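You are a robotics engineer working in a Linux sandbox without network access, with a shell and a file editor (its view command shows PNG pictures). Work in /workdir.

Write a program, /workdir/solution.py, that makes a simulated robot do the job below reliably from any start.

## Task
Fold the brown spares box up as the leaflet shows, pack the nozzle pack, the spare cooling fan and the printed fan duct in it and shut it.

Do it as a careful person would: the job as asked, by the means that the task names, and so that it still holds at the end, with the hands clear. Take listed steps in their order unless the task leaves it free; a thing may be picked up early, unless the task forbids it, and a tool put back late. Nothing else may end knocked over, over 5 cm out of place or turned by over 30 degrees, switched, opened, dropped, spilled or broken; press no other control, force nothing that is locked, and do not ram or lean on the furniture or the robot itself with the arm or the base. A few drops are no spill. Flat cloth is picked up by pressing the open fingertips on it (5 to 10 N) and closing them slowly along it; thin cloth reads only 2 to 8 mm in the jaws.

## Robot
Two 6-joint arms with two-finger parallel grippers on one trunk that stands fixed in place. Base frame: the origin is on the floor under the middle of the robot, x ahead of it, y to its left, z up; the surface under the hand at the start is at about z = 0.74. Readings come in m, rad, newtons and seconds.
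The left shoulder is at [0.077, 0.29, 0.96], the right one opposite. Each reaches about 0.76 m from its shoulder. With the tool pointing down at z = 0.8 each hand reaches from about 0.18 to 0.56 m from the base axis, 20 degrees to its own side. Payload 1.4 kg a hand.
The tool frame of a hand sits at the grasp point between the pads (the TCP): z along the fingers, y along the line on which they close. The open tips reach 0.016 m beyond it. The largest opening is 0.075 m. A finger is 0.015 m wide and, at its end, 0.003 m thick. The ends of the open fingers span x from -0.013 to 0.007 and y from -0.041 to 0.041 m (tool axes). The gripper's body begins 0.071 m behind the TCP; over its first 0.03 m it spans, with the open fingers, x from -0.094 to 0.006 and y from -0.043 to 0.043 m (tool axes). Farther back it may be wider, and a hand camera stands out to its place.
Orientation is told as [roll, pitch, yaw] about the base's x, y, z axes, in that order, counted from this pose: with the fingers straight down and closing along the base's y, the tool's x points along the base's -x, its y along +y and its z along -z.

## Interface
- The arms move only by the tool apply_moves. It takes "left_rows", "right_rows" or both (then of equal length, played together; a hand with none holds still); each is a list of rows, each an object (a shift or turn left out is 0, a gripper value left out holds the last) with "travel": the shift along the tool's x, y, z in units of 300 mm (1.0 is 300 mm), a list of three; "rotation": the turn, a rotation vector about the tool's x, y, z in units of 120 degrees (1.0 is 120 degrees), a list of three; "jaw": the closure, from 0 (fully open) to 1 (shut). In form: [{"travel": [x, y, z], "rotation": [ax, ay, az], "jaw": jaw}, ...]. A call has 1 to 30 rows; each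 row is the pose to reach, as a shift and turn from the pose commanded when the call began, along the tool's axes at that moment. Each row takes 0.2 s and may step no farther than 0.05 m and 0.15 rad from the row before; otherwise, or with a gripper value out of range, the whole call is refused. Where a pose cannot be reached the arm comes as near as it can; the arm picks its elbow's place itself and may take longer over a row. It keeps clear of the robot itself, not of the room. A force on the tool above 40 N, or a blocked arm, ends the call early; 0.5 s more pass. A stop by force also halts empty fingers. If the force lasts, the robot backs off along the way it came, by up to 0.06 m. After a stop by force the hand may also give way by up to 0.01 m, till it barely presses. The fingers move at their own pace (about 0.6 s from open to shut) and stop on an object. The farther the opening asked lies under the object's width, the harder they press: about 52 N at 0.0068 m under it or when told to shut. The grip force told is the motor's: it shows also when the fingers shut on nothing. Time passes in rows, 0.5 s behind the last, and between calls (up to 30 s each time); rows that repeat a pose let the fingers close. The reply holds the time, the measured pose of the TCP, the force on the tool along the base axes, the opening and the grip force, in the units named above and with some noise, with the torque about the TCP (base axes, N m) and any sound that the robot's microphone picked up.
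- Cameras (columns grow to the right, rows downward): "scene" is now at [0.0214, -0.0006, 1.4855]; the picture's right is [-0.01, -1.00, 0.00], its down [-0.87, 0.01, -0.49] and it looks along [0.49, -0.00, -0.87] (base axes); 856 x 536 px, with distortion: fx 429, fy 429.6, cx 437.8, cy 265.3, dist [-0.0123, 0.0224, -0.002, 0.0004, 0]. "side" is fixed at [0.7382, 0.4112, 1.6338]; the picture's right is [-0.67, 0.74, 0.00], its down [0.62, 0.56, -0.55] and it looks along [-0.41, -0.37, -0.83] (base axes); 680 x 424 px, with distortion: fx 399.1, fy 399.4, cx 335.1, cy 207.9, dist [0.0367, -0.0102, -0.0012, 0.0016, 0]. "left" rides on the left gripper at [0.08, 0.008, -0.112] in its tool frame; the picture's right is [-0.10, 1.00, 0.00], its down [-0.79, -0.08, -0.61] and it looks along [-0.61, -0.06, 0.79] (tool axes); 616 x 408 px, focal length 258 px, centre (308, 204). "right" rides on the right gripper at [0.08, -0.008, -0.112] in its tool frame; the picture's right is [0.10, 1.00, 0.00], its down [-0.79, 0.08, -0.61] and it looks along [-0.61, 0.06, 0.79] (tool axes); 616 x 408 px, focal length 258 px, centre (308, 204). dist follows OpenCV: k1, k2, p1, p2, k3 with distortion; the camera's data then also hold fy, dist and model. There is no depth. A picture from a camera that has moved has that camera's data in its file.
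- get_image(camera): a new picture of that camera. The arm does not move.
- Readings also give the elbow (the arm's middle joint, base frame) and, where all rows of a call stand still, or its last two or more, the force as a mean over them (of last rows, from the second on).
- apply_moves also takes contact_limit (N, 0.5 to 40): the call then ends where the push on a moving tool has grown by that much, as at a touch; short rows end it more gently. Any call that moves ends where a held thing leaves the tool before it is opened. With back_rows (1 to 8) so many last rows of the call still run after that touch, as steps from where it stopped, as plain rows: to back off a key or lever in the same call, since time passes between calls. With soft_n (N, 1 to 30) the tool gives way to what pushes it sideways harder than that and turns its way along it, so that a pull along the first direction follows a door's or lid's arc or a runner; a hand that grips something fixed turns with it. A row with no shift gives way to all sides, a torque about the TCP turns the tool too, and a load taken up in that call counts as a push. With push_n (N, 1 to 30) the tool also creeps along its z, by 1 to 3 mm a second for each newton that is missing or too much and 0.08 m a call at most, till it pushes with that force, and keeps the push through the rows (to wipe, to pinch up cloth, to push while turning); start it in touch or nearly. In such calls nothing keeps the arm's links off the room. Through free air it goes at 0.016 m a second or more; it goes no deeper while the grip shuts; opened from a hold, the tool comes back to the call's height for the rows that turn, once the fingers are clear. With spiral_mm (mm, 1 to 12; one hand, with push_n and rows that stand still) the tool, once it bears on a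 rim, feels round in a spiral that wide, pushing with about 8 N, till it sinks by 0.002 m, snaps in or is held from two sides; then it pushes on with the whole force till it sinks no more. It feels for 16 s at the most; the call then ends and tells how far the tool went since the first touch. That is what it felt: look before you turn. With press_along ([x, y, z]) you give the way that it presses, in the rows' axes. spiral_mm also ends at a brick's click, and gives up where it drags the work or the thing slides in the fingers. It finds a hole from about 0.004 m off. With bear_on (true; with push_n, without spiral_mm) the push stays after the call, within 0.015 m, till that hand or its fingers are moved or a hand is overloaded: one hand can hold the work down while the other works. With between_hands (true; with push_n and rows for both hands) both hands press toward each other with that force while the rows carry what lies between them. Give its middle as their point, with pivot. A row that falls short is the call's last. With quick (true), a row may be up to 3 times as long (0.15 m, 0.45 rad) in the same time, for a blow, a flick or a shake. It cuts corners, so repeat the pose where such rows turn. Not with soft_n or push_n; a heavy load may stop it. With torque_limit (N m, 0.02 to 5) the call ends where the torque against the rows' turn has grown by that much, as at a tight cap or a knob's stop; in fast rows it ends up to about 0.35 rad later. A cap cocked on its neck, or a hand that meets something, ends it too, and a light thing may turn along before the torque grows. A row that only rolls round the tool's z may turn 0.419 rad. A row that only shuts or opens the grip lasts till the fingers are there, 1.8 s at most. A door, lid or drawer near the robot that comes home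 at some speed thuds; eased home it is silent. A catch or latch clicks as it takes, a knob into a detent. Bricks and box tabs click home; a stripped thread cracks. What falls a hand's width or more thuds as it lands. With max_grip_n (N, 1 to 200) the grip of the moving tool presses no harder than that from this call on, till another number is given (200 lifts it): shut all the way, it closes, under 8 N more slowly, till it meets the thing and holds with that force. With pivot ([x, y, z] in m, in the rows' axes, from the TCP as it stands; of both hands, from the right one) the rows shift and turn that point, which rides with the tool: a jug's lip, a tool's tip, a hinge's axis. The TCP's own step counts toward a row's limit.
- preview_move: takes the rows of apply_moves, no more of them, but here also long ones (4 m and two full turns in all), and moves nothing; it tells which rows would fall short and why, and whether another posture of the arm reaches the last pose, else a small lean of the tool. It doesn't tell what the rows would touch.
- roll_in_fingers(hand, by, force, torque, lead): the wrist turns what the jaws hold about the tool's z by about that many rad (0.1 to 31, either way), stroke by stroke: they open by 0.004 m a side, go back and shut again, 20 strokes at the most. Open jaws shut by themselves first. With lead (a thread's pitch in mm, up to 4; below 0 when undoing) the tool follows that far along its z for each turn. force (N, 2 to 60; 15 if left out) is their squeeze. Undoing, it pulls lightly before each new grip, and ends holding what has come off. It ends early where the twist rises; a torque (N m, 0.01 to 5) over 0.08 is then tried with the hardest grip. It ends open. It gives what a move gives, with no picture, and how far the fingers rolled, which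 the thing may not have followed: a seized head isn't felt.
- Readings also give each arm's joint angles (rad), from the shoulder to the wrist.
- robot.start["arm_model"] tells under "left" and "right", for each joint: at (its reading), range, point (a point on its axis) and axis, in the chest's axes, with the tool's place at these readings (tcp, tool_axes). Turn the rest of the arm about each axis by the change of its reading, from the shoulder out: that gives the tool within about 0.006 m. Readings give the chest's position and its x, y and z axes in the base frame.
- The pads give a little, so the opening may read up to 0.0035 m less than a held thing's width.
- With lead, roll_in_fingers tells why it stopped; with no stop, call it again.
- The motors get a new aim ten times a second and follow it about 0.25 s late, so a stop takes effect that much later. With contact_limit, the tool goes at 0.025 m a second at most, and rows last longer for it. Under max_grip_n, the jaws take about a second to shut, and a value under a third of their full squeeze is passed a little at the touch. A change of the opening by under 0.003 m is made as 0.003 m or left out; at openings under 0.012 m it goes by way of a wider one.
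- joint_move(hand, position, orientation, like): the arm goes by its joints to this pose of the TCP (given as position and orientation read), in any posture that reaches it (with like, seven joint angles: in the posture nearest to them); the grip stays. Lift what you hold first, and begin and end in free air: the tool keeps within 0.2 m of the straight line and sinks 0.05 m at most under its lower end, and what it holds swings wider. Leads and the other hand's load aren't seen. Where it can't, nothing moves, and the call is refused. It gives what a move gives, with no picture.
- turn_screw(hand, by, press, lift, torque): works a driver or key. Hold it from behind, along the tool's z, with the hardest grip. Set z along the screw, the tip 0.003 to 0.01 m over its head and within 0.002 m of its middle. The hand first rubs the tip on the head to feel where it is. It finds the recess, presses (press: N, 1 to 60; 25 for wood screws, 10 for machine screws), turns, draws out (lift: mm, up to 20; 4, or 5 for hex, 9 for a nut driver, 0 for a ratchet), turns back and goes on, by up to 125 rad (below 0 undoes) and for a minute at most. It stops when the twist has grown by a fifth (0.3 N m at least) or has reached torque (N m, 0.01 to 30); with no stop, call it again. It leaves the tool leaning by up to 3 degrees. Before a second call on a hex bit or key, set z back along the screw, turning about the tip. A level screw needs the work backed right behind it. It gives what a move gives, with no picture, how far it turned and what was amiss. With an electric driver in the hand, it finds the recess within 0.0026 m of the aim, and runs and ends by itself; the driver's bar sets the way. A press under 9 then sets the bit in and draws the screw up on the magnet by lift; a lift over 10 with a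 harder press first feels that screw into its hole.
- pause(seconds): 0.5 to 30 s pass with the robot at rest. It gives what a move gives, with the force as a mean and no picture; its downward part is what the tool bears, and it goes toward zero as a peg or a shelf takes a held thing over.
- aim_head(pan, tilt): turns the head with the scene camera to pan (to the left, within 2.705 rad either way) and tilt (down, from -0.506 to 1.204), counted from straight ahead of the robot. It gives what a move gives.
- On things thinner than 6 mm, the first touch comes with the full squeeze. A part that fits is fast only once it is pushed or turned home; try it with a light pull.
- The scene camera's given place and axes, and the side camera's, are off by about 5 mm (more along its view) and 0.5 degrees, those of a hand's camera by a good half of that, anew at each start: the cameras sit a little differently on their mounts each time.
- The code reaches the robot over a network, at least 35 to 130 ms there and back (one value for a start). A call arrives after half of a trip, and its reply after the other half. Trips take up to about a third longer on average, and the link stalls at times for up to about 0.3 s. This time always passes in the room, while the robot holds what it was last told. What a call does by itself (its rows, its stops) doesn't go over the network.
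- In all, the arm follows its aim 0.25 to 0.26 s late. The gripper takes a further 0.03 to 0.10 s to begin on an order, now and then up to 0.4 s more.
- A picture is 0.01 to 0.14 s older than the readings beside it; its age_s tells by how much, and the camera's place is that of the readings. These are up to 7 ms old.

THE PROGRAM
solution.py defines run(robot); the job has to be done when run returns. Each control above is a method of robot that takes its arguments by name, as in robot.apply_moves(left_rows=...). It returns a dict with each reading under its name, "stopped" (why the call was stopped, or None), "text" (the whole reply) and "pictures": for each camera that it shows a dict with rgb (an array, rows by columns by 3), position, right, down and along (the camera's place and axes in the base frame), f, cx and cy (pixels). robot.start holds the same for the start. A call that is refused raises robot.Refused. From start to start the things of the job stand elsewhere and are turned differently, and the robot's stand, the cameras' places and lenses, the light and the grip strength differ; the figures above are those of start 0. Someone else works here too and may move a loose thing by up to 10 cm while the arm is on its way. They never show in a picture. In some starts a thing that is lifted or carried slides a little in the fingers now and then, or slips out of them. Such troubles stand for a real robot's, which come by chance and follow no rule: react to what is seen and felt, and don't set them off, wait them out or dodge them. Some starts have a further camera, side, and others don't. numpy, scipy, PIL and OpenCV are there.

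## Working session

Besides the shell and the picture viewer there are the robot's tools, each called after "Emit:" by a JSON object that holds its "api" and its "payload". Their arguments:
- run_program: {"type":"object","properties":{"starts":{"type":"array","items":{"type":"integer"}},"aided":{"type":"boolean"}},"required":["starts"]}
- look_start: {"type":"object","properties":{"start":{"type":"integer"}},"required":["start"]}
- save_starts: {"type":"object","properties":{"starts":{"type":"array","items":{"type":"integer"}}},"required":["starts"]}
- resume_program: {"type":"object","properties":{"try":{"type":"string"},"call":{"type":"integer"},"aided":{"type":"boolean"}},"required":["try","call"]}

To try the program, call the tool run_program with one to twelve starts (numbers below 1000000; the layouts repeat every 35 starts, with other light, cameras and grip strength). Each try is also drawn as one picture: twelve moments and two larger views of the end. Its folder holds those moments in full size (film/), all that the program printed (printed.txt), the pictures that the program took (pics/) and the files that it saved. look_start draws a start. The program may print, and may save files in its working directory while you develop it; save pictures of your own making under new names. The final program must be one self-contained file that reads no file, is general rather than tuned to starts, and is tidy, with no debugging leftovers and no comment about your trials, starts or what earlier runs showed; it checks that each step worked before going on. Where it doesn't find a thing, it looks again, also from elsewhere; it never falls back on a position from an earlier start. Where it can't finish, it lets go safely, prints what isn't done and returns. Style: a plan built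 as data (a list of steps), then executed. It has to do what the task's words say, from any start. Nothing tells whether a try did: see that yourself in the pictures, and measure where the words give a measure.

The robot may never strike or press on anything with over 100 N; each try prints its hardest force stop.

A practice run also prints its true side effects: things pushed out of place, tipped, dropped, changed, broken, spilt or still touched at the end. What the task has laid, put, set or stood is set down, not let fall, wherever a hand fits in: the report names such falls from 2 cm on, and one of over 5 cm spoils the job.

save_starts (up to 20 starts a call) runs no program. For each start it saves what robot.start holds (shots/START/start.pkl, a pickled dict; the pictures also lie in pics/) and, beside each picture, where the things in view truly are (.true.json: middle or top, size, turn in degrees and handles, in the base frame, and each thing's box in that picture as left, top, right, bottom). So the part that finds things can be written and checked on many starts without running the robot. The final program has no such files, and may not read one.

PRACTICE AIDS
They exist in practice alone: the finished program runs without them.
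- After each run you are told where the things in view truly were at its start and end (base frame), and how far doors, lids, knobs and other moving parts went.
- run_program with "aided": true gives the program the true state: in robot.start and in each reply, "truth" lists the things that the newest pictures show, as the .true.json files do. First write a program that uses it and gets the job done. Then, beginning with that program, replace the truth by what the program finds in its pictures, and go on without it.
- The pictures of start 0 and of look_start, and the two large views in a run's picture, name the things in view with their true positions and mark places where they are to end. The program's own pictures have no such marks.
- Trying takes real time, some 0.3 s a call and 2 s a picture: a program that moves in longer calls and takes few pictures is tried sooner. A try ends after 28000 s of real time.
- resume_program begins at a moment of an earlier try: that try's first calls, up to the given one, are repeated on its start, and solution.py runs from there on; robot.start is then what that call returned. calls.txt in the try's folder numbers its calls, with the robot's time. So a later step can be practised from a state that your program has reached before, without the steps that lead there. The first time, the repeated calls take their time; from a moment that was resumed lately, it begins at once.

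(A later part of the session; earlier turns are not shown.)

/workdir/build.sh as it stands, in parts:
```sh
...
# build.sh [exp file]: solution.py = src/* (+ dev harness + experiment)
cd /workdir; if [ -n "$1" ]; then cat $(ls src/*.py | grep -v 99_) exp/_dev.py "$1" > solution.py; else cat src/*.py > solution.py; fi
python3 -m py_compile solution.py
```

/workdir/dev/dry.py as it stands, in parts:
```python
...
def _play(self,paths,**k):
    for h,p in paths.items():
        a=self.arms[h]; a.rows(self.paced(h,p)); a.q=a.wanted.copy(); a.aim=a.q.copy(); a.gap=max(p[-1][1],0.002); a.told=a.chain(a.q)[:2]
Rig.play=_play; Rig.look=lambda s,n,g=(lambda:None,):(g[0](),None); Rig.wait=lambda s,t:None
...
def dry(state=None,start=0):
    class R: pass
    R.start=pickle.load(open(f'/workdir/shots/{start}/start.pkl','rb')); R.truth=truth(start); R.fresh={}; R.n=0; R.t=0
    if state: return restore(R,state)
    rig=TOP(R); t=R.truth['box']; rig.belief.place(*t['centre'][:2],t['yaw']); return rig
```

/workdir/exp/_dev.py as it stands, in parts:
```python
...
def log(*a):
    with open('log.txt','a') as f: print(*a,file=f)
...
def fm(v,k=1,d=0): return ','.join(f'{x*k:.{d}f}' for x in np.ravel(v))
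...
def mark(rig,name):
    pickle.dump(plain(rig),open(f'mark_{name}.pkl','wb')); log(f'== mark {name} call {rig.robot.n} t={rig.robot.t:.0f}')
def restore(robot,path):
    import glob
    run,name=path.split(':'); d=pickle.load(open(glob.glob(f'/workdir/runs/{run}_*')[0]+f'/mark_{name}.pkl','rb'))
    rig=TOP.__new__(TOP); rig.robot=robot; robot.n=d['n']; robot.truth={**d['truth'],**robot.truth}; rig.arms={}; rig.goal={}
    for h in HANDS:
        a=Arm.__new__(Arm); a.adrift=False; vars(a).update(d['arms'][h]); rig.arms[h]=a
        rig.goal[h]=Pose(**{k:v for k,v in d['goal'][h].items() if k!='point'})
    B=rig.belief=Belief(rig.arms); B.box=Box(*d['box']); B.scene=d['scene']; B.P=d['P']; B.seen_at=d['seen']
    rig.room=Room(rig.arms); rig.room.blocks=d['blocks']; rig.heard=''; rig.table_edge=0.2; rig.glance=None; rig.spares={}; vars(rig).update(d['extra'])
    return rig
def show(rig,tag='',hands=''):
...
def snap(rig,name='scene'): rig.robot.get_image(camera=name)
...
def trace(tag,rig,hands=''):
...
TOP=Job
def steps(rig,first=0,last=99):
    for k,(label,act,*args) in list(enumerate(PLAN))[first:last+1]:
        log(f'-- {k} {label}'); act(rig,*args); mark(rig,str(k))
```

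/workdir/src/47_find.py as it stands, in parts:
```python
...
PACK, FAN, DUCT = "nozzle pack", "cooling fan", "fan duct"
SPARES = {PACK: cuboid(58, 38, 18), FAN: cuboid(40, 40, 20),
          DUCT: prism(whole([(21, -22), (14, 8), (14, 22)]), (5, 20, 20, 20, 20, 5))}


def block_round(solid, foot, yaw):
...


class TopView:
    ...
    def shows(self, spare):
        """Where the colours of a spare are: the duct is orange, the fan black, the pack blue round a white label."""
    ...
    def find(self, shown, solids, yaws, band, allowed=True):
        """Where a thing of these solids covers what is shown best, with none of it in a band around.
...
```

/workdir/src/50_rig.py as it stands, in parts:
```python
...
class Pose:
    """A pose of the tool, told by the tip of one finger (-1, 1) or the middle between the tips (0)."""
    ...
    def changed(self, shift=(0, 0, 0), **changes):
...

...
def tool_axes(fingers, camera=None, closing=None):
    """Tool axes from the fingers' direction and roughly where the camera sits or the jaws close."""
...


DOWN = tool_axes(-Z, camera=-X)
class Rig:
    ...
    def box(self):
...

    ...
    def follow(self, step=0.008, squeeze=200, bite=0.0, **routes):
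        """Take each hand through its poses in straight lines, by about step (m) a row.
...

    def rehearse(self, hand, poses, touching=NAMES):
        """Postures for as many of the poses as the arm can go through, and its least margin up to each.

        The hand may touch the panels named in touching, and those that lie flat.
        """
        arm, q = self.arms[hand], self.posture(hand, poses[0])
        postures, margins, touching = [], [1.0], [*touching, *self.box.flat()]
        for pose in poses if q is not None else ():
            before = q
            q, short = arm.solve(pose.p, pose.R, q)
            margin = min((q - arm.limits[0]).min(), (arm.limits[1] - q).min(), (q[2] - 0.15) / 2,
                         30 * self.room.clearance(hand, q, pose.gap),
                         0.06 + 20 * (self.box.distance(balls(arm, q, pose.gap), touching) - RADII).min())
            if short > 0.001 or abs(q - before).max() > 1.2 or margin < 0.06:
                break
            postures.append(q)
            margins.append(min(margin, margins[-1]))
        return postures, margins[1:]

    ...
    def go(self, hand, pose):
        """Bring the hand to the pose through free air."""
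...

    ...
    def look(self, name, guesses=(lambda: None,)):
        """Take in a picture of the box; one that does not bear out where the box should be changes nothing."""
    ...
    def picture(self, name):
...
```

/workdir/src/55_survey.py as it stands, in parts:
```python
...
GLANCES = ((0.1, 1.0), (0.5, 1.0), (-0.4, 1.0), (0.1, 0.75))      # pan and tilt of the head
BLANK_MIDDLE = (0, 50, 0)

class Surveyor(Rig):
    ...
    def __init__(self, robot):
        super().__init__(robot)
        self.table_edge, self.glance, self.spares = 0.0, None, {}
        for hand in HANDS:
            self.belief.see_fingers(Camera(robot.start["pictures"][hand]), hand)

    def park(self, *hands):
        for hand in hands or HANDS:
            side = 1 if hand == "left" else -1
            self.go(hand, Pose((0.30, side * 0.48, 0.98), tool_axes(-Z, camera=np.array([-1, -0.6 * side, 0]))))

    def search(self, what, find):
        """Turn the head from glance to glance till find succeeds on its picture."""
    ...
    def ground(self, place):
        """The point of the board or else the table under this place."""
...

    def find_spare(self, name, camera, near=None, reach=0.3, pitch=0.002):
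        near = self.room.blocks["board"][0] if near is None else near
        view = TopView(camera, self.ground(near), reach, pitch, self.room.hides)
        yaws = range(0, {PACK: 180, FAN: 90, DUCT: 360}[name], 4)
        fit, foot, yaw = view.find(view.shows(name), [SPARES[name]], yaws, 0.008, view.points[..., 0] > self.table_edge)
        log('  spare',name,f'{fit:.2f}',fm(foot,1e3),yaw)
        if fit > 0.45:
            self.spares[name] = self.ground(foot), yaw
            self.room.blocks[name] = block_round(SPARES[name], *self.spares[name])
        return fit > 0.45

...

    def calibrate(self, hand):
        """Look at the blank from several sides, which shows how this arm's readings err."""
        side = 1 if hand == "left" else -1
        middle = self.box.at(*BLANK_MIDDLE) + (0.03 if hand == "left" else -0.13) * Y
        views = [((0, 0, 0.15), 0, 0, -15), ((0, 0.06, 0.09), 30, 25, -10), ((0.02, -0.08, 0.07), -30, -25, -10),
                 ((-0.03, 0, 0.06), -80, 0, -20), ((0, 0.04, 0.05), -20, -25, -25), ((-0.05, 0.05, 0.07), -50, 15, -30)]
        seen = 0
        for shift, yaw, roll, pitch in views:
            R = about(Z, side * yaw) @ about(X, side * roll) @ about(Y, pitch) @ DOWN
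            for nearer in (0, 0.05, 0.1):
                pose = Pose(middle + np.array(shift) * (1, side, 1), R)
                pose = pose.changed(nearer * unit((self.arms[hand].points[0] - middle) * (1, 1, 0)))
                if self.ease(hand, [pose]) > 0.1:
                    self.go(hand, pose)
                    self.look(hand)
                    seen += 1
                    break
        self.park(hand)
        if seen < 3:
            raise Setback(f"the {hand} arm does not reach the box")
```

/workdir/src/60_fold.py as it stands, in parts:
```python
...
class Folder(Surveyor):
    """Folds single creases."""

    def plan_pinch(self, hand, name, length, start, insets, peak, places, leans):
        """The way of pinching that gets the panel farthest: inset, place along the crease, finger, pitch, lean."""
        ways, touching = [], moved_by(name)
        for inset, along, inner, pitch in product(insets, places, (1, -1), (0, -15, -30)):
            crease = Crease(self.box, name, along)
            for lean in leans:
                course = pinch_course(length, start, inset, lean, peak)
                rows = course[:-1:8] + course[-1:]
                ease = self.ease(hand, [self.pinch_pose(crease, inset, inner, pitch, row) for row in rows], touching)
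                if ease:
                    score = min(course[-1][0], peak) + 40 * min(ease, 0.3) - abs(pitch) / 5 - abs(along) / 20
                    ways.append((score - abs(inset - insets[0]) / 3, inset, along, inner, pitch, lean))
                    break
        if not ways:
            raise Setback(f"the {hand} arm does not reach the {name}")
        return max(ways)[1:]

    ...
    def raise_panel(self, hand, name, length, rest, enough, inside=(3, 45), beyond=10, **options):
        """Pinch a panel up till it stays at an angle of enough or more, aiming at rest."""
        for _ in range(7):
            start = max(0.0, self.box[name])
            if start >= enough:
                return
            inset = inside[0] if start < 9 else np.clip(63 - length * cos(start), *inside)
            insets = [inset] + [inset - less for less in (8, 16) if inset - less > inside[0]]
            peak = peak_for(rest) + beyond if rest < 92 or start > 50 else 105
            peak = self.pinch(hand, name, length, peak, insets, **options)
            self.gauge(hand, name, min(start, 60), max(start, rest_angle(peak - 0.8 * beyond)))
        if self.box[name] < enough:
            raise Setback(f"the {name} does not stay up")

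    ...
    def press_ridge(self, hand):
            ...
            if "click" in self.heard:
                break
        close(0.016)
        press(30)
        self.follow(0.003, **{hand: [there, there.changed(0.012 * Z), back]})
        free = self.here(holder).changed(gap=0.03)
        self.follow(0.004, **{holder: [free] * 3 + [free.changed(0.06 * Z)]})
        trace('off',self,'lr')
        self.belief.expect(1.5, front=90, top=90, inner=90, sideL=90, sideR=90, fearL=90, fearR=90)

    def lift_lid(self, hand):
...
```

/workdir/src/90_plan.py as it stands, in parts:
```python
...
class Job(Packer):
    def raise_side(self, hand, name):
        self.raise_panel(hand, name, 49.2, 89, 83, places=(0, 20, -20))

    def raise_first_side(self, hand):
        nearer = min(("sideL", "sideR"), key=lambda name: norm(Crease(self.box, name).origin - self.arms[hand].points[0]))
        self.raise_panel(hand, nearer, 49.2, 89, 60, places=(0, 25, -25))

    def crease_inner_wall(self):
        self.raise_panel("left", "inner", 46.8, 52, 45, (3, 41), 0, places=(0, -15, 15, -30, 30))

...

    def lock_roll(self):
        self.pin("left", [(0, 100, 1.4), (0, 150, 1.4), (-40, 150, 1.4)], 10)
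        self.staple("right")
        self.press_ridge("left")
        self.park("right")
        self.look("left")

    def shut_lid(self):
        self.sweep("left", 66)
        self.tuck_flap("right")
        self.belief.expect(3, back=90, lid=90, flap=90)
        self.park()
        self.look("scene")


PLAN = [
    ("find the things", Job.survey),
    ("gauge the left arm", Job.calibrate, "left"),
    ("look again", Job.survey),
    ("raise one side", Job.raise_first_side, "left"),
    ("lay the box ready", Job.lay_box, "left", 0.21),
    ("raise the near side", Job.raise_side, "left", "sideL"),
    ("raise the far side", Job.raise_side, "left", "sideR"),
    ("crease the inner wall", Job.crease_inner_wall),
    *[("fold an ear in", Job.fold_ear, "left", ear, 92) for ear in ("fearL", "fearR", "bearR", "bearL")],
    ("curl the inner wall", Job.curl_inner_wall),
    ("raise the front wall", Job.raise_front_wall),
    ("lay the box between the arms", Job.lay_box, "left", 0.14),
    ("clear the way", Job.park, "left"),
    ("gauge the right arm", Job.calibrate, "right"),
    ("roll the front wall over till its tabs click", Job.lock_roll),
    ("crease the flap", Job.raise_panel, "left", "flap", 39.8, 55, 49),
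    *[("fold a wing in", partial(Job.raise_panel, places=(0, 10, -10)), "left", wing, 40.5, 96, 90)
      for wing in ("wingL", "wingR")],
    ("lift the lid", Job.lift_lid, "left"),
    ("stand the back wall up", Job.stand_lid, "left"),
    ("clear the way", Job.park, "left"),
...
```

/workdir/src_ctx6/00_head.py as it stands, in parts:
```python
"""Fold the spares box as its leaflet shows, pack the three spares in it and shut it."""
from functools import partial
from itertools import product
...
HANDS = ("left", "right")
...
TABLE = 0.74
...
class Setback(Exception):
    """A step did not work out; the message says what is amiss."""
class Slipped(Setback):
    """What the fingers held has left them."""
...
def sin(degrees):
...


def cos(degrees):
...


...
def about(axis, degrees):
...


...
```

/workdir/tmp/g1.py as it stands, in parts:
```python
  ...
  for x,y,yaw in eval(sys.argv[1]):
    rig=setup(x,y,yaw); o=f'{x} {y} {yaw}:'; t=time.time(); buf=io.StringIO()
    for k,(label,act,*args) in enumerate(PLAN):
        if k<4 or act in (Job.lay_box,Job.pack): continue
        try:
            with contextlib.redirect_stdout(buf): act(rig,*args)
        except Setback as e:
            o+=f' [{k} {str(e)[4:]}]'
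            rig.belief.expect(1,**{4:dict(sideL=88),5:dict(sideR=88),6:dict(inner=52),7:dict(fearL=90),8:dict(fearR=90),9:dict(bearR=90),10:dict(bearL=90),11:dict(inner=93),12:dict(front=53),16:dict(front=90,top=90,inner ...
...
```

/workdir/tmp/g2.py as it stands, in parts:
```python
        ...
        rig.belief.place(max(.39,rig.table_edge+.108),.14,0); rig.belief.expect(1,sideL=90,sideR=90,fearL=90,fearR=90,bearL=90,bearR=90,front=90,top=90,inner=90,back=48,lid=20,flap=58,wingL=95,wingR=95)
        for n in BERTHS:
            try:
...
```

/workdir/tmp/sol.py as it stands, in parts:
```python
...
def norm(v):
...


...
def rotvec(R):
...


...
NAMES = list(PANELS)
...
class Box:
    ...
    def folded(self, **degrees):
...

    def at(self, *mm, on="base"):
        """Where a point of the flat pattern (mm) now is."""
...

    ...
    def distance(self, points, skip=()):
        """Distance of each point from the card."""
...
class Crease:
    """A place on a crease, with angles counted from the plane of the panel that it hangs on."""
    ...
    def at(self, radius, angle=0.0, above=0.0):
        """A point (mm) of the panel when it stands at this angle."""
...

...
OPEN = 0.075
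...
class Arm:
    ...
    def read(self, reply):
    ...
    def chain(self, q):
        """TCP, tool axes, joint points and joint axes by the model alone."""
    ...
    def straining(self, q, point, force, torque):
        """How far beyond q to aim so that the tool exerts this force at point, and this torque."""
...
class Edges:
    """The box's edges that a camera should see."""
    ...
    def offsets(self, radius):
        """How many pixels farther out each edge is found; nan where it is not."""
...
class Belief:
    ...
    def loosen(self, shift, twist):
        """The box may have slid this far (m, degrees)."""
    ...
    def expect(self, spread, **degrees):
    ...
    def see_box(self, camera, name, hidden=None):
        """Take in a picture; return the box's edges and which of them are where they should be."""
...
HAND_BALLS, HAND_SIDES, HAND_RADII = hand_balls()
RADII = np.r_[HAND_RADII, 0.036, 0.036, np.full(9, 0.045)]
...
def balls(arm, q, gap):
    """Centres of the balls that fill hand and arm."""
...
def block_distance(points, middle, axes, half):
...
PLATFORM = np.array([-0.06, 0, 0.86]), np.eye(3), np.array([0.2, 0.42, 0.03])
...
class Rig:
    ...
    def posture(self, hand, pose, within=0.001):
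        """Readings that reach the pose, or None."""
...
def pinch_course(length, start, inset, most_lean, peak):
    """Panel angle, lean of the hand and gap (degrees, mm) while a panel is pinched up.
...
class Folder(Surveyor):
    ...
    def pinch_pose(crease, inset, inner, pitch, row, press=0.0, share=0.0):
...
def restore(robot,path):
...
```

View /workdir/tmp/a.png

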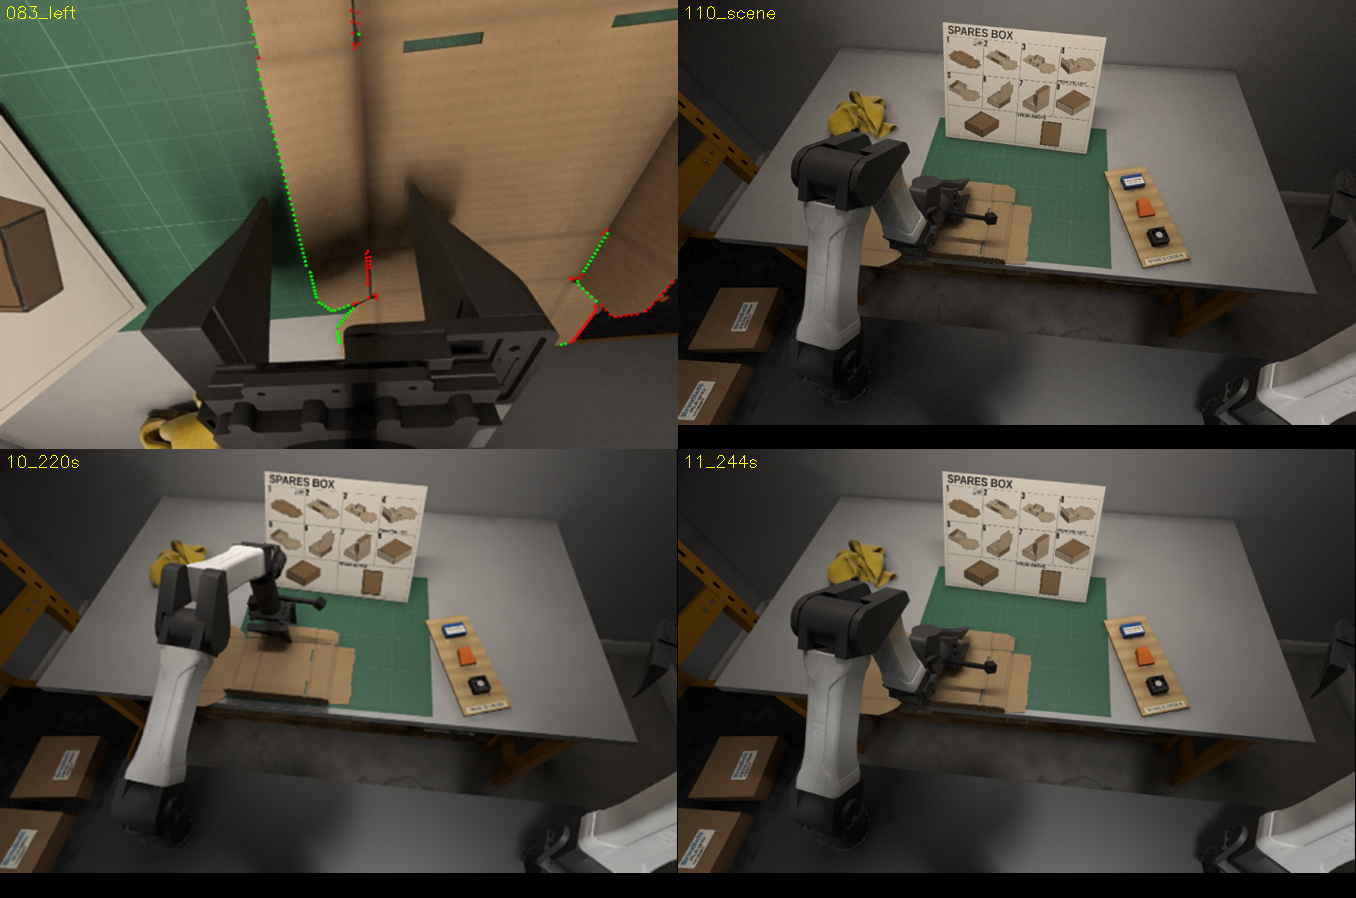

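```bash
cd /workdir && cat > tmp/d1.py <<'E'
import sys; sys.path.insert(0,'dev')
from dry import *
import glob
def ld(run,name):
    class R: pass
    R.truth={}; R.fresh={}
    g=glob.glob; glob.glob=lambda p:[f'/workdir/runs/{run}']; r=restore(R,'x:'+name); glob.glob=g; return r
for run,m,name,L,start,inset,along,inner,pitch,lean,tag in (('060_start19','5','sideR',49.2,17,16,0,1,0,60,'FAIL'),('060_start19','5','sideR',49.2,0,3,0,1,0,45,'ok'),('060_start19','2','sideL',49.2,19,16,0,1,-30,60,'ok'),('060_start34','2','sideR',49.2,26,19,0,-1,0,50,'body'),('028_start0','R','inner',46.8,0,3,-15,1,0,60,'ok'),('050_start0','flap','wingR',40.5,22,25,0,-1,0,50,'ok')):
    rig=ld(run,m); a=rig.arms['left']; c=pinch_course(L,start,inset,lean,150); o=''
    for row in c[::max(1,len(c)//4)]+c[-1:]:
        P=rig.pinch_pose(Crease(rig.box,name,along),inset,inner,pitch,row,22); q=rig.posture('left',P,.01); d=a.straining(q,P.tip,P.force,P.torque)
        p0,R0=a.chain(q)[:2]; p1,R1=a.chain(q+d)[:2]
        o+=f" | {row[1]:.0f}: {norm(p1-p0)*1e3:.0f}mm {norm(rotvec(R0.T@R1)):.2f} j{abs(d).max():.2f} pl{(block_distance(balls(a,q+d,P.gap),*PLATFORM)-RADII).min()*1e3:.0f}"
    print(tag,name,o)
E
python3 tmp/d1.py
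```

```text
FAIL sideR  | 0: 88mm 0.17 j0.13 pl51 | 13: 115mm 0.31 j0.13 pl64 | 27: 153mm 0.46 j0.24 pl70 | 41: 190mm 0.61 j0.38 pl72 | 56: 216mm 0.73 j0.50 pl67 | 59: 220mm 0.75 j0.53 pl65
ok sideR  | -3: 90mm 0.16 j0.13 pl45 | 8: 108mm 0.27 j0.13 pl58 | 20: 137mm 0.39 j0.16 pl66 | 31: 169mm 0.52 j0.29 pl70 | 43: 198mm 0.63 j0.40 pl71 | 45: 202mm 0.65 j0.41 pl70
ok sideL  | 0: 153mm 0.47 j0.23 pl64 | 13: 140mm 0.42 j0.19 pl62 | 27: 127mm 0.37 j0.17 pl57 | 41: 122mm 0.34 j0.27 pl50 | 56: 129mm 0.36 j0.35 pl38 | 59: 132mm 0.37 j0.36 pl34
body sideR  | 0: 69mm 0.24 j0.11 pl31 | 21: 38mm 0.13 j0.13 pl82 | 43: 88mm 0.31 j0.35 pl66 | 50: 108mm 0.38 j0.43 pl58 | 50: 112mm 0.40 j0.45 pl55 | 50: 112mm 0.40 j0.45 pl55
ok inner  | -3: 60mm 0.02 j0.15 pl56 | 12: 70mm 0.15 j0.11 pl64 | 27: 88mm 0.26 j0.18 pl68 | 43: 101mm 0.33 j0.27 pl68 | 58: 104mm 0.38 j0.33 pl65 | 58: 104mm 0.38 j0.33 pl65
ok wingR  | 0: 70mm 0.15 j0.12 pl64 | 19: 115mm 0.35 j0.15 pl75 | 38: 167mm 0.56 j0.36 pl78 | 50: 189mm 0.67 j0.47 pl67 | 50: 191mm 0.68 j0.49 pl61 | 50: 191mm 0.68 j0.49 pl61
```

```bash
cd /workdir && cat > src/70_pack.py <<'E'
# ---------------------------------------------------------------- packing

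# Place on the box's floor (mm), and the yaws in the box that suit each spare.
BERTHS = {FAN: ((29, 32), (0, 90, 180, 270)), DUCT: ((-29, 32), (0, 90, 180, 270)), PACK: ((0, -15), (0, 180))}
HOLD = 12             # newtons with which a spare is gripped


def grip_on(name, foot, yaw, side, pitch, play=0.0, skew=0.0):
    """The fingertips at a spare's foot, closing along its y (side 0, 180) or its x (side 90, 270)."""
    width = np.ptp(SPARES[name], axis=0)[0 if side % 180 else 1]
    if name == DUCT and side % 180:
        foot, width = foot + about(Z, yaw) @ (0, 0.014, 0), 0.028
    R = about(Z, yaw + side + skew) @ about(Y, pitch) @ DOWN
    return Pose(foot + 0.006 * sin(abs(pitch)) * Z, R, min(width + play, OPEN))


def above(pose, height=0.06):
    return pose.changed(height * (Z - 0.4 * pose.R[:, 2]))


class Packer(Folder):
    """Puts the spares in the box."""

    carrying = None       # name of the spare in the fingers, and the side that it is gripped from

    def berths(self, name):
        place, yaws = BERTHS[name]
        return [(self.box.at(*place, 1.4), self.box.yaw + yaw) for yaw in yaws]

    def halts(self, hand, name):
        """Free places within easy reach where a spare can be set down to be gripped anew."""
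        shoulder, places = self.arms[hand].points[0], []
        for radius, bearing in product((0.42, 0.47, 0.37), range(-15, 46, 6)):
            foot = self.ground(shoulder + about(Z, bearing * -np.sign(shoulder[1])) @ X * radius)
            rim = foot + 0.045 * np.array([(cos(a), sin(a), 0.1) for a in range(0, 360, 45)])
            level = all(self.ground(point)[2] == foot[2] for point in rim) and rim[:, 0].min() > self.table_edge
            room = [block_distance(foot, *block) for key, block in self.room.blocks.items() if key != "board"]
            if level and min(self.box.distance(foot), *room) > 0.06:
                places += [(foot, bearing * -np.sign(shoulder[1]) + yaw) for yaw in range(0, 360, 90)]
        return places[:16]

    def best_setting(self, hand, name, side, pitch, places):
        """How well, where among places and at what pitch a spare gripped in this way can be set down."""
        def worth(way):
            pose = grip_on(name, *places[way[0]], side, way[1], 0.008)
            ease = self.ease(hand, [above(pose, 0.07), pose.changed(0.006 * Z)], ())
            return min(ease, 0.2) + 1 - (way[1] - pitch) / 60 if ease else 0

        way = max(product(range(len(places)), (pitch, pitch + 12)), key=worth)
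        return worth(way), *way

    def plan_move(self, hand, name, places, skews=(0,)):
        """Side, pitch and skew of the grip that takes a spare to one of the places most easily, or None."""
        ways = []
        for side, pitch, skew in product((0, 90, 180, 270), (-15, -30, -45, -60), skews):
            pose = grip_on(name, *self.spares[name], side, pitch, 0.024, skew)
            ease = self.ease(hand, [above(pose), pose.changed(0.006 * Z)])
            setting = ease and self.best_setting(hand, name, side, pitch, places)[0]
            if setting:
                narrow = name == DUCT and side % 180
                ways.append((min(ease, 0.2) + setting + pitch / 400 - abs(skew) / 200 + 0.05 * bool(narrow), side, pitch, skew))
        log('  move',name,fm(max(ways),1,2) if ways else None)
        return max(ways)[1:] if ways else None

    def take_spare(self, hand, name):
        """Grip a spare and lift it."""
        for _ in range(4):
            self.room.blocks.pop(name, None)
            grip = self.plan_move(hand, name, self.berths(name))
            grip = grip or self.plan_move(hand, name, self.halts(hand, name), (0, 20, -20))
            if not grip:
                raise Setback(f"the {hand} arm does not reach the {name}")
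            (side, pitch, skew), (foot, yaw) = grip, self.spares[name]
            self.go(hand, above(grip_on(name, foot, yaw, side, pitch, 0.05, skew)))
            if not self.find_spare(name, self.picture(hand), foot, 0.14, 0.001):
                raise Setback(f"the {name} is not where it was")
            found, turned = self.spares[name][0], (self.spares[name][1] - yaw + ALIKE[name] / 2) % ALIKE[name] - ALIKE[name] / 2
            if norm(found - foot) < 0.025 and abs(turned) < 20:
                break
        else:
            raise Setback(f"the {name} does not stay in one place")
        self.room.blocks.pop(name)
        pose = partial(grip_on, name, found, yaw + turned, side, pitch, skew=skew)
        self.follow(0.005, **{hand: [above(pose(0.026), 0.03), pose(0.026).changed(0.004 * Z), pose(0.026).changed(-0.001 * Z)]})
        trace('down',self,hand)
        self.follow(0.003, HOLD, 0.02, **{hand: [pose(-0.008)] * 4})
        self.carrying = name, side, pitch
        trace('shut',self,hand)
        self.follow(0.006, HOLD, 0.02, **{hand: [pose(-0.008).changed(0.015 * Z), above(pose(-0.008))]})
        trace('lifted',self,hand)

    def set_spare_down(self, hand, places):
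        """Set the spare in the fingers down at one of the places (a function, as they go with the box)."""
        name, side, pitch = self.carrying
        worth, choice, pitch = self.best_setting(hand, name, side, pitch, places())
        if not worth:
            return False

        def pose(play):
            return grip_on(name, *places()[choice], side, pitch, play)

        self.go(hand, above(pose(0), 0.07).changed(gap=0.0))
        if self.box.distance(pose(0).tip) < 0.01:
            self.look(hand)
        if self.arms[hand].gap < 0.012:
            raise Slipped(f"the {name} has left the fingers")
        self.follow(0.005, HOLD, 0.02, **{hand: [above(pose(-0.008), 0.065)]
                                          + [pose(-0.008).changed(z * Z) for z in (0.025, 0.006, -0.002)]})
        trace('set',self,hand)
        loose, self.carrying = pose(0).changed(gap=min(self.arms[hand].gap + 0.01, OPEN)), None
        self.spares[name] = places()[choice]
        self.follow(0.002, **{hand: [loose] * 3})
        self.follow(0.005, **{hand: [above(loose, 0.02), above(loose, 0.07)]})
        self.room.blocks[name] = block_round(SPARES[name], *self.spares[name])
        trace('off',self,hand)
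        return True

    def packed(self, name):
        inside = (self.spares[name][0] - self.box.p) @ self.box.R
        return abs(inside[0]) < 0.07 and abs(inside[1]) < 0.06

    def pack(self, hand, name):
        for _ in range(3):
            if not self.carrying:
                if self.packed(name):
                    return
                self.take_spare(hand, name)
            if not self.set_spare_down(hand, partial(self.berths, name)):
                halts = self.halts(hand, name)
                self.set_spare_down(hand, lambda: halts)
            if not self.find_spare(name, self.picture(hand), self.spares[name][0], 0.1, 0.001):
                raise Setback(f"the {name} is not where it was set down")
        if not self.packed(name):
            raise Setback(f"the {name} is not in the box")


E
python3 - <<'E'
p='src/47_find.py'; s=open(p).read()
s=s.replace('''(5, 20, 20, 20, 20, 5))}
''','''(5, 20, 20, 20, 20, 5))}
ALIKE = {PACK: 180, FAN: 90, DUCT: 360}       # degrees of turn after which a spare looks the same
''')
open(p,'w').write(s)
p='src/55_survey.py'; s=open(p).read()
s=s.replace('''        yaws = range(0, {PACK: 180, FAN: 90, DUCT: 360}[name], 4)
        fit, foot, yaw = view.find(view.shows(name), [SPARES[name]], yaws, 0.008, view.points[..., 0] > self.table_edge)''','''        fit, foot, yaw = view.find(view.shows(name), [SPARES[name]], range(0, ALIKE[name], 4), 0.008,
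                                   view.points[..., 0] > self.table_edge)''')
s=s.replace('''    def calibrate(self''','''    def refind_box(self):
        """Find the box and its creases' angles anew, after something unforeseen."""
        self.search("box", self.find_box)
        camera = self.picture("scene")

        def agreement(box):
            edges = Edges(camera, box, self.room.hides)
            fits = abs(edges.offsets(np.full(len(edges.uv), 3))) < 2
            return fits.sum() - 0.5 * (~fits).sum()

        self.belief.see_box(camera, "scene", self.room.hides)
        for choices in FOLD_CHOICES:
            best = max(choices, key=lambda choice: agreement(self.box.folded(**choice)))
            if agreement(self.box.folded(**best)) > agreement(self.box) + 6:
                log('  refound',best,agreement(self.box.folded(**best)),agreement(self.box))
                self.belief.expect(6, **best)
        self.belief.loosen(0.006, 2)
        self.look("scene")

    def calibrate(self''')
s=s.replace('''BLANK_MIDDLE =''','''FOLD_CHOICES = [[dict(back=back, lid=lid) for back in (0, 15, 30, 42, 54, 70, 90) for lid in range(0, 91, 10)],
                [dict(front=front, top=0) for front in range(0, 61, 12)]
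                + [dict(front=front, top=30, inner=90) for front in (45, 60, 75)] + [dict(front=90, top=90, inner=90)],
                *[[{name: angle} for angle in range(0, 101, 10)] for name in NAMES[1:]
                  if name not in ("back", "lid", "front", "top")]]
BLANK_MIDDLE =''')
open(p,'w').write(s)
p='src/50_rig.py'; s=open(p).read()
s=s.replace('''            if short > 0.001 or abs(q - before).max() > 1.2 or margin < 0.06:
                break
''','''            if short > 0.001 or abs(q - before).max() > 1.2 or margin < 0.06 or not self.bears(hand, q, pose):
                break
''').replace('''    def rehearse(self''','''    def bears(self, hand, q, pose):
        """Whether the arm can be aimed as far beyond the posture as the pose's force needs."""
        arm = self.arms[hand]
        strain = arm.straining(q, pose.tip, pose.force, pose.torque) if pose.force.any() else None
        return strain is None or abs(strain).max() < 0.44 and (
            block_distance(balls(arm, q + strain, pose.gap), *PLATFORM) - RADII)[:len(HAND_BALLS)].min() > 0.045

    def rehearse(self''')
open(p,'w').write(s)
p='src/60_fold.py'; s=open(p).read()
s=s.replace("self.pinch_pose(crease, inset, inner, pitch, row) for row in rows], touching)","self.pinch_pose(crease, inset, inner, pitch, row, 22) for row in rows], touching)")
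s=s.replace("ways.append((score - abs(inset - insets[0]) / 3, inset,","score -= 15 * self.tried.count((name, round(start / 15), inner, pitch))\n                    ways.append((score - abs(inset - insets[0]) / 3, inset,")
s=s.replace('''        course = pinch_course(length, start, inset, lean, peak)
        log(''','''        course = pinch_course(length, start, inset, lean, peak)
        self.tried.append((name, round(start / 15), inner, pitch))
        log(''')
s=s.replace('''    """Folds single creases."""
''','''    """Folds single creases."""

    def __init__(self, robot):
        super().__init__(robot)
        self.tried = []       # pinches made; one that has to be made again is made in another way if it can be
''')
s=s.replace("        for _ in range(7):\n            start = max(0.0, self.box[name])","        for _ in range(8):\n            start = max(0.0, self.box[name])")
s=s.replace("        self.belief.expect(1.5, front=90, top=90, inner=90, sideL=90, sideR=90, fearL=90, fearR=90)\n","")
open(p,'w').write(s)
p='src/90_plan.py'; s=open(p).read()
s=s.replace("49.2, 89, 83, places","49.2, 89, 78, places")
a=s.index('    def raise_first_side'); b=s.index('    def crease_inner_wall')
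s=s[:a]+'''    def raise_first_side(self, hand):
        handy = self.arms[hand].points[0] + 0.33 * X
        nearer = min(("sideL", "sideR"), key=lambda name: norm(Crease(self.box, name).origin - handy) - self.box[name])
        self.raise_panel(hand, nearer, 49.2, 89, 60, places=(0, 25, -25))

'''+s[b:]
s=s.replace('''        self.park("right")
        self.look("left")
''','''        self.park("right")
        locked = dict(front=90, top=90, inner=90, sideL=89, sideR=89, fearL=90, fearR=90)
        self.look("left", [partial(self.belief.expect, 1.5, **locked)]
                  + [partial(self.belief.expect, 6, front=front, top=30, inner=90) for front in (50, 70)])
        if self.box["front"] < 84:
            raise Setback("the tabs are not in their slots")
''').replace('''    def lock_roll(self):
''','''    def lock_roll(self):
        if self.box["front"] > 84:
            return
''')
s=s.replace('''        self.look("scene")

''','''        self.look("scene")

    def let_go(self):
        """Take both hands off the work and out of the way; a spare in the fingers stays there."""
        if self.carrying and self.arms["right"].gap < 0.012:
            self.carrying = None
        for hand in HANDS:
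            here = self.here(hand)
            gap = 0.0 if self.carrying and hand == "right" else min(here.gap + 0.015, OPEN)
            free = here.changed(0.003 * Z, gap=gap)
            with suppress(Setback):
                self.follow(0.004, HOLD, **{hand: [free] * 3 + [free.changed(-0.04 * free.R[:, 2]), above(free, 0.07)]
                                            if here.tip[2] < TABLE + 0.2 else free})
        self.park()

    def recover(self):
        self.let_go()
        self.refind_box()
        self.search("leaflet or the board", self.find_surroundings)
        for name in SPARES:
            if not (self.carrying and self.carrying[0] == name):
                self.search(name, partial(self.find_spare, name, reach=0.45))

''',1)
s=s.rstrip()+'''


def carry_out(job, label, action, *arguments):
    """Take one step of the plan, starting anew from a fresh look after a setback; returns whether it worked."""
    for attempt in range(5):
        try:
            if attempt:
                job.recover()
            action(job, *arguments)
            return True
        except (Setback, job.robot.Refused) as setback:
            print(f"{label}: {setback}")
            setback_log(job,setback)
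    return False


'''
open(p,'w').write(s)
p='src/00_head.py'; s=open(p).read()
s=s.replace("from functools","from contextlib import suppress\nfrom functools")
open(p,'w').write(s)
p='src/55_survey.py'; s=open(p).read()
s=s.replace('''            self.go(hand, Pose((0.30, side * 0.48, 0.98), tool_axes(-Z, camera=np.array([-1, -0.6 * side, 0]))))''','''            R = tool_axes(-Z, camera=np.array([-1, -0.6 * side, 0]))
            self.go(hand, Pose((0.30, side * 0.48, 0.98), R, 0.0 if self.carrying and hand == "right" else OPEN))''')
s=s.replace('''        self.table_edge, self.glance, self.spares = 0.0, None, {}
''','''        self.table_edge, self.glance, self.spares = 0.0, None, {}
        self.carrying = None      # name of the spare in the right hand, with the side and pitch of the grip
''')
open(p,'w').write(s)
p='src/70_pack.py'; s=open(p).read()
s=s.replace('''    carrying = None       # name of the spare in the fingers, and the side that it is gripped from

''','')
open(p,'w').write(s)
p='exp/_dev.py'; s=open(p).read()
s=s.replace("rig.spares={}; vars","rig.spares={}; rig.tried=[]; rig.carrying=None; vars")
s=s[:s.index('def steps(')]+'''def setback_log(rig,e):
    log('!! SETBACK',str(e)[:90],' < '.join(f'{x.name}' for x in traceback.extract_tb(e.__traceback__)[:0:-1])); show(rig,'at','lr'); rig.robot.fails=getattr(rig.robot,'__dict__').get('fails',0)+1
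    if rig.robot.fails>MAXFAIL: raise RuntimeError('too many setbacks')
MAXFAIL=4
def steps(rig,first=0,last=99):
    for k,step in list(enumerate(PLAN))[first:last+1]:
        log(f'-- {k} {step[0]} @{rig.robot.n}')
        if not carry_out(rig,*step): log('GAVE UP'); snap(rig); return
        mark(rig,str(k))
    log('ALL DONE')
'''
open(p,'w').write(s)
p='tmp/g2.py'; s=open(p).read()
a=s.index("        for n in BERTHS:"); 
s=s[:a]+'''        t=time.time()
        for n in BERTHS:
            try:
                L.clear(); rig.pack('right',n); o+=f" | {n[-4:]} "+' ; '.join(l.split()[-1].replace('.00','') for l in L if 'move' in l)
            except Setback as e: o+=f' | {n[-4:]} FAIL {e}'; rig.carrying=None; rig.park()
        print(o,f'{time.time()-t:.0f}s',flush=True)
'''
open(p,'w').write(s)
p='dev/dry.py'; s=open(p).read()
s=s.replace("a.gap=max(p[-1][1],0.002)","a.gap=max(p[-1][1],0.03 if getattr(self,'carrying',None) else 0.002)")
open(p,'w').write(s)
E
./build.sh exp/e8.py; python3 tmp/g2.py pack "(0,2,6,14,15,22,25,27,32,16)" 2>&1 | cut -c1-190
```

```text
0 e0.19 |  fan 1.32,0,-30,0 | duct 1.37,270,-30,0 | pack 1.32,270,-30,0 2s
2 e0.34 |  fan 1.24,270,-45,0 | duct 1.37,270,-30,0 | pack 1.32,270,-30,0 2s
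6 e0.34 |  fan FAIL the right arm does not reach the cooling fan | duct 1.29,180,-45,0 | pack 1.09,270,-45,0 1s
14 e0.34 |  fan 1.29,90,-45,0 | duct 1.34,90,-45,0 | pack FAIL the right arm does not reach the nozzle pack 2s
15 e0.34 |  fan 1.25,270,-45,0 | duct 1.37,270,-30,0 | pack 1.32,270,-30,0 2s
22 e0.29 |  fan 1.29,180,-45,0 | duct 1.34,90,-45,0 | pack None ; 1.19,90,-45,20 2s
25 e0.29 |  fan 1.29,90,-45,0 | duct 1.34,90,-45,0 | pack 1.16,90,-45,0 2s
27 e0.29 |  fan 1.29,90,-45,0 | duct 1.34,90,-45,0 | pack 1.16,90,-45,0 2s
32 e0.24 |  fan 1.32,180,-30,0 | duct 1.34,90,-45,0 | pack 1.32,90,-30,0 2s
16 e0.29 |  fan 1.29,90,-45,0 | duct 1.34,90,-45,0 | pack 1.32,90,-30,0 1s
```

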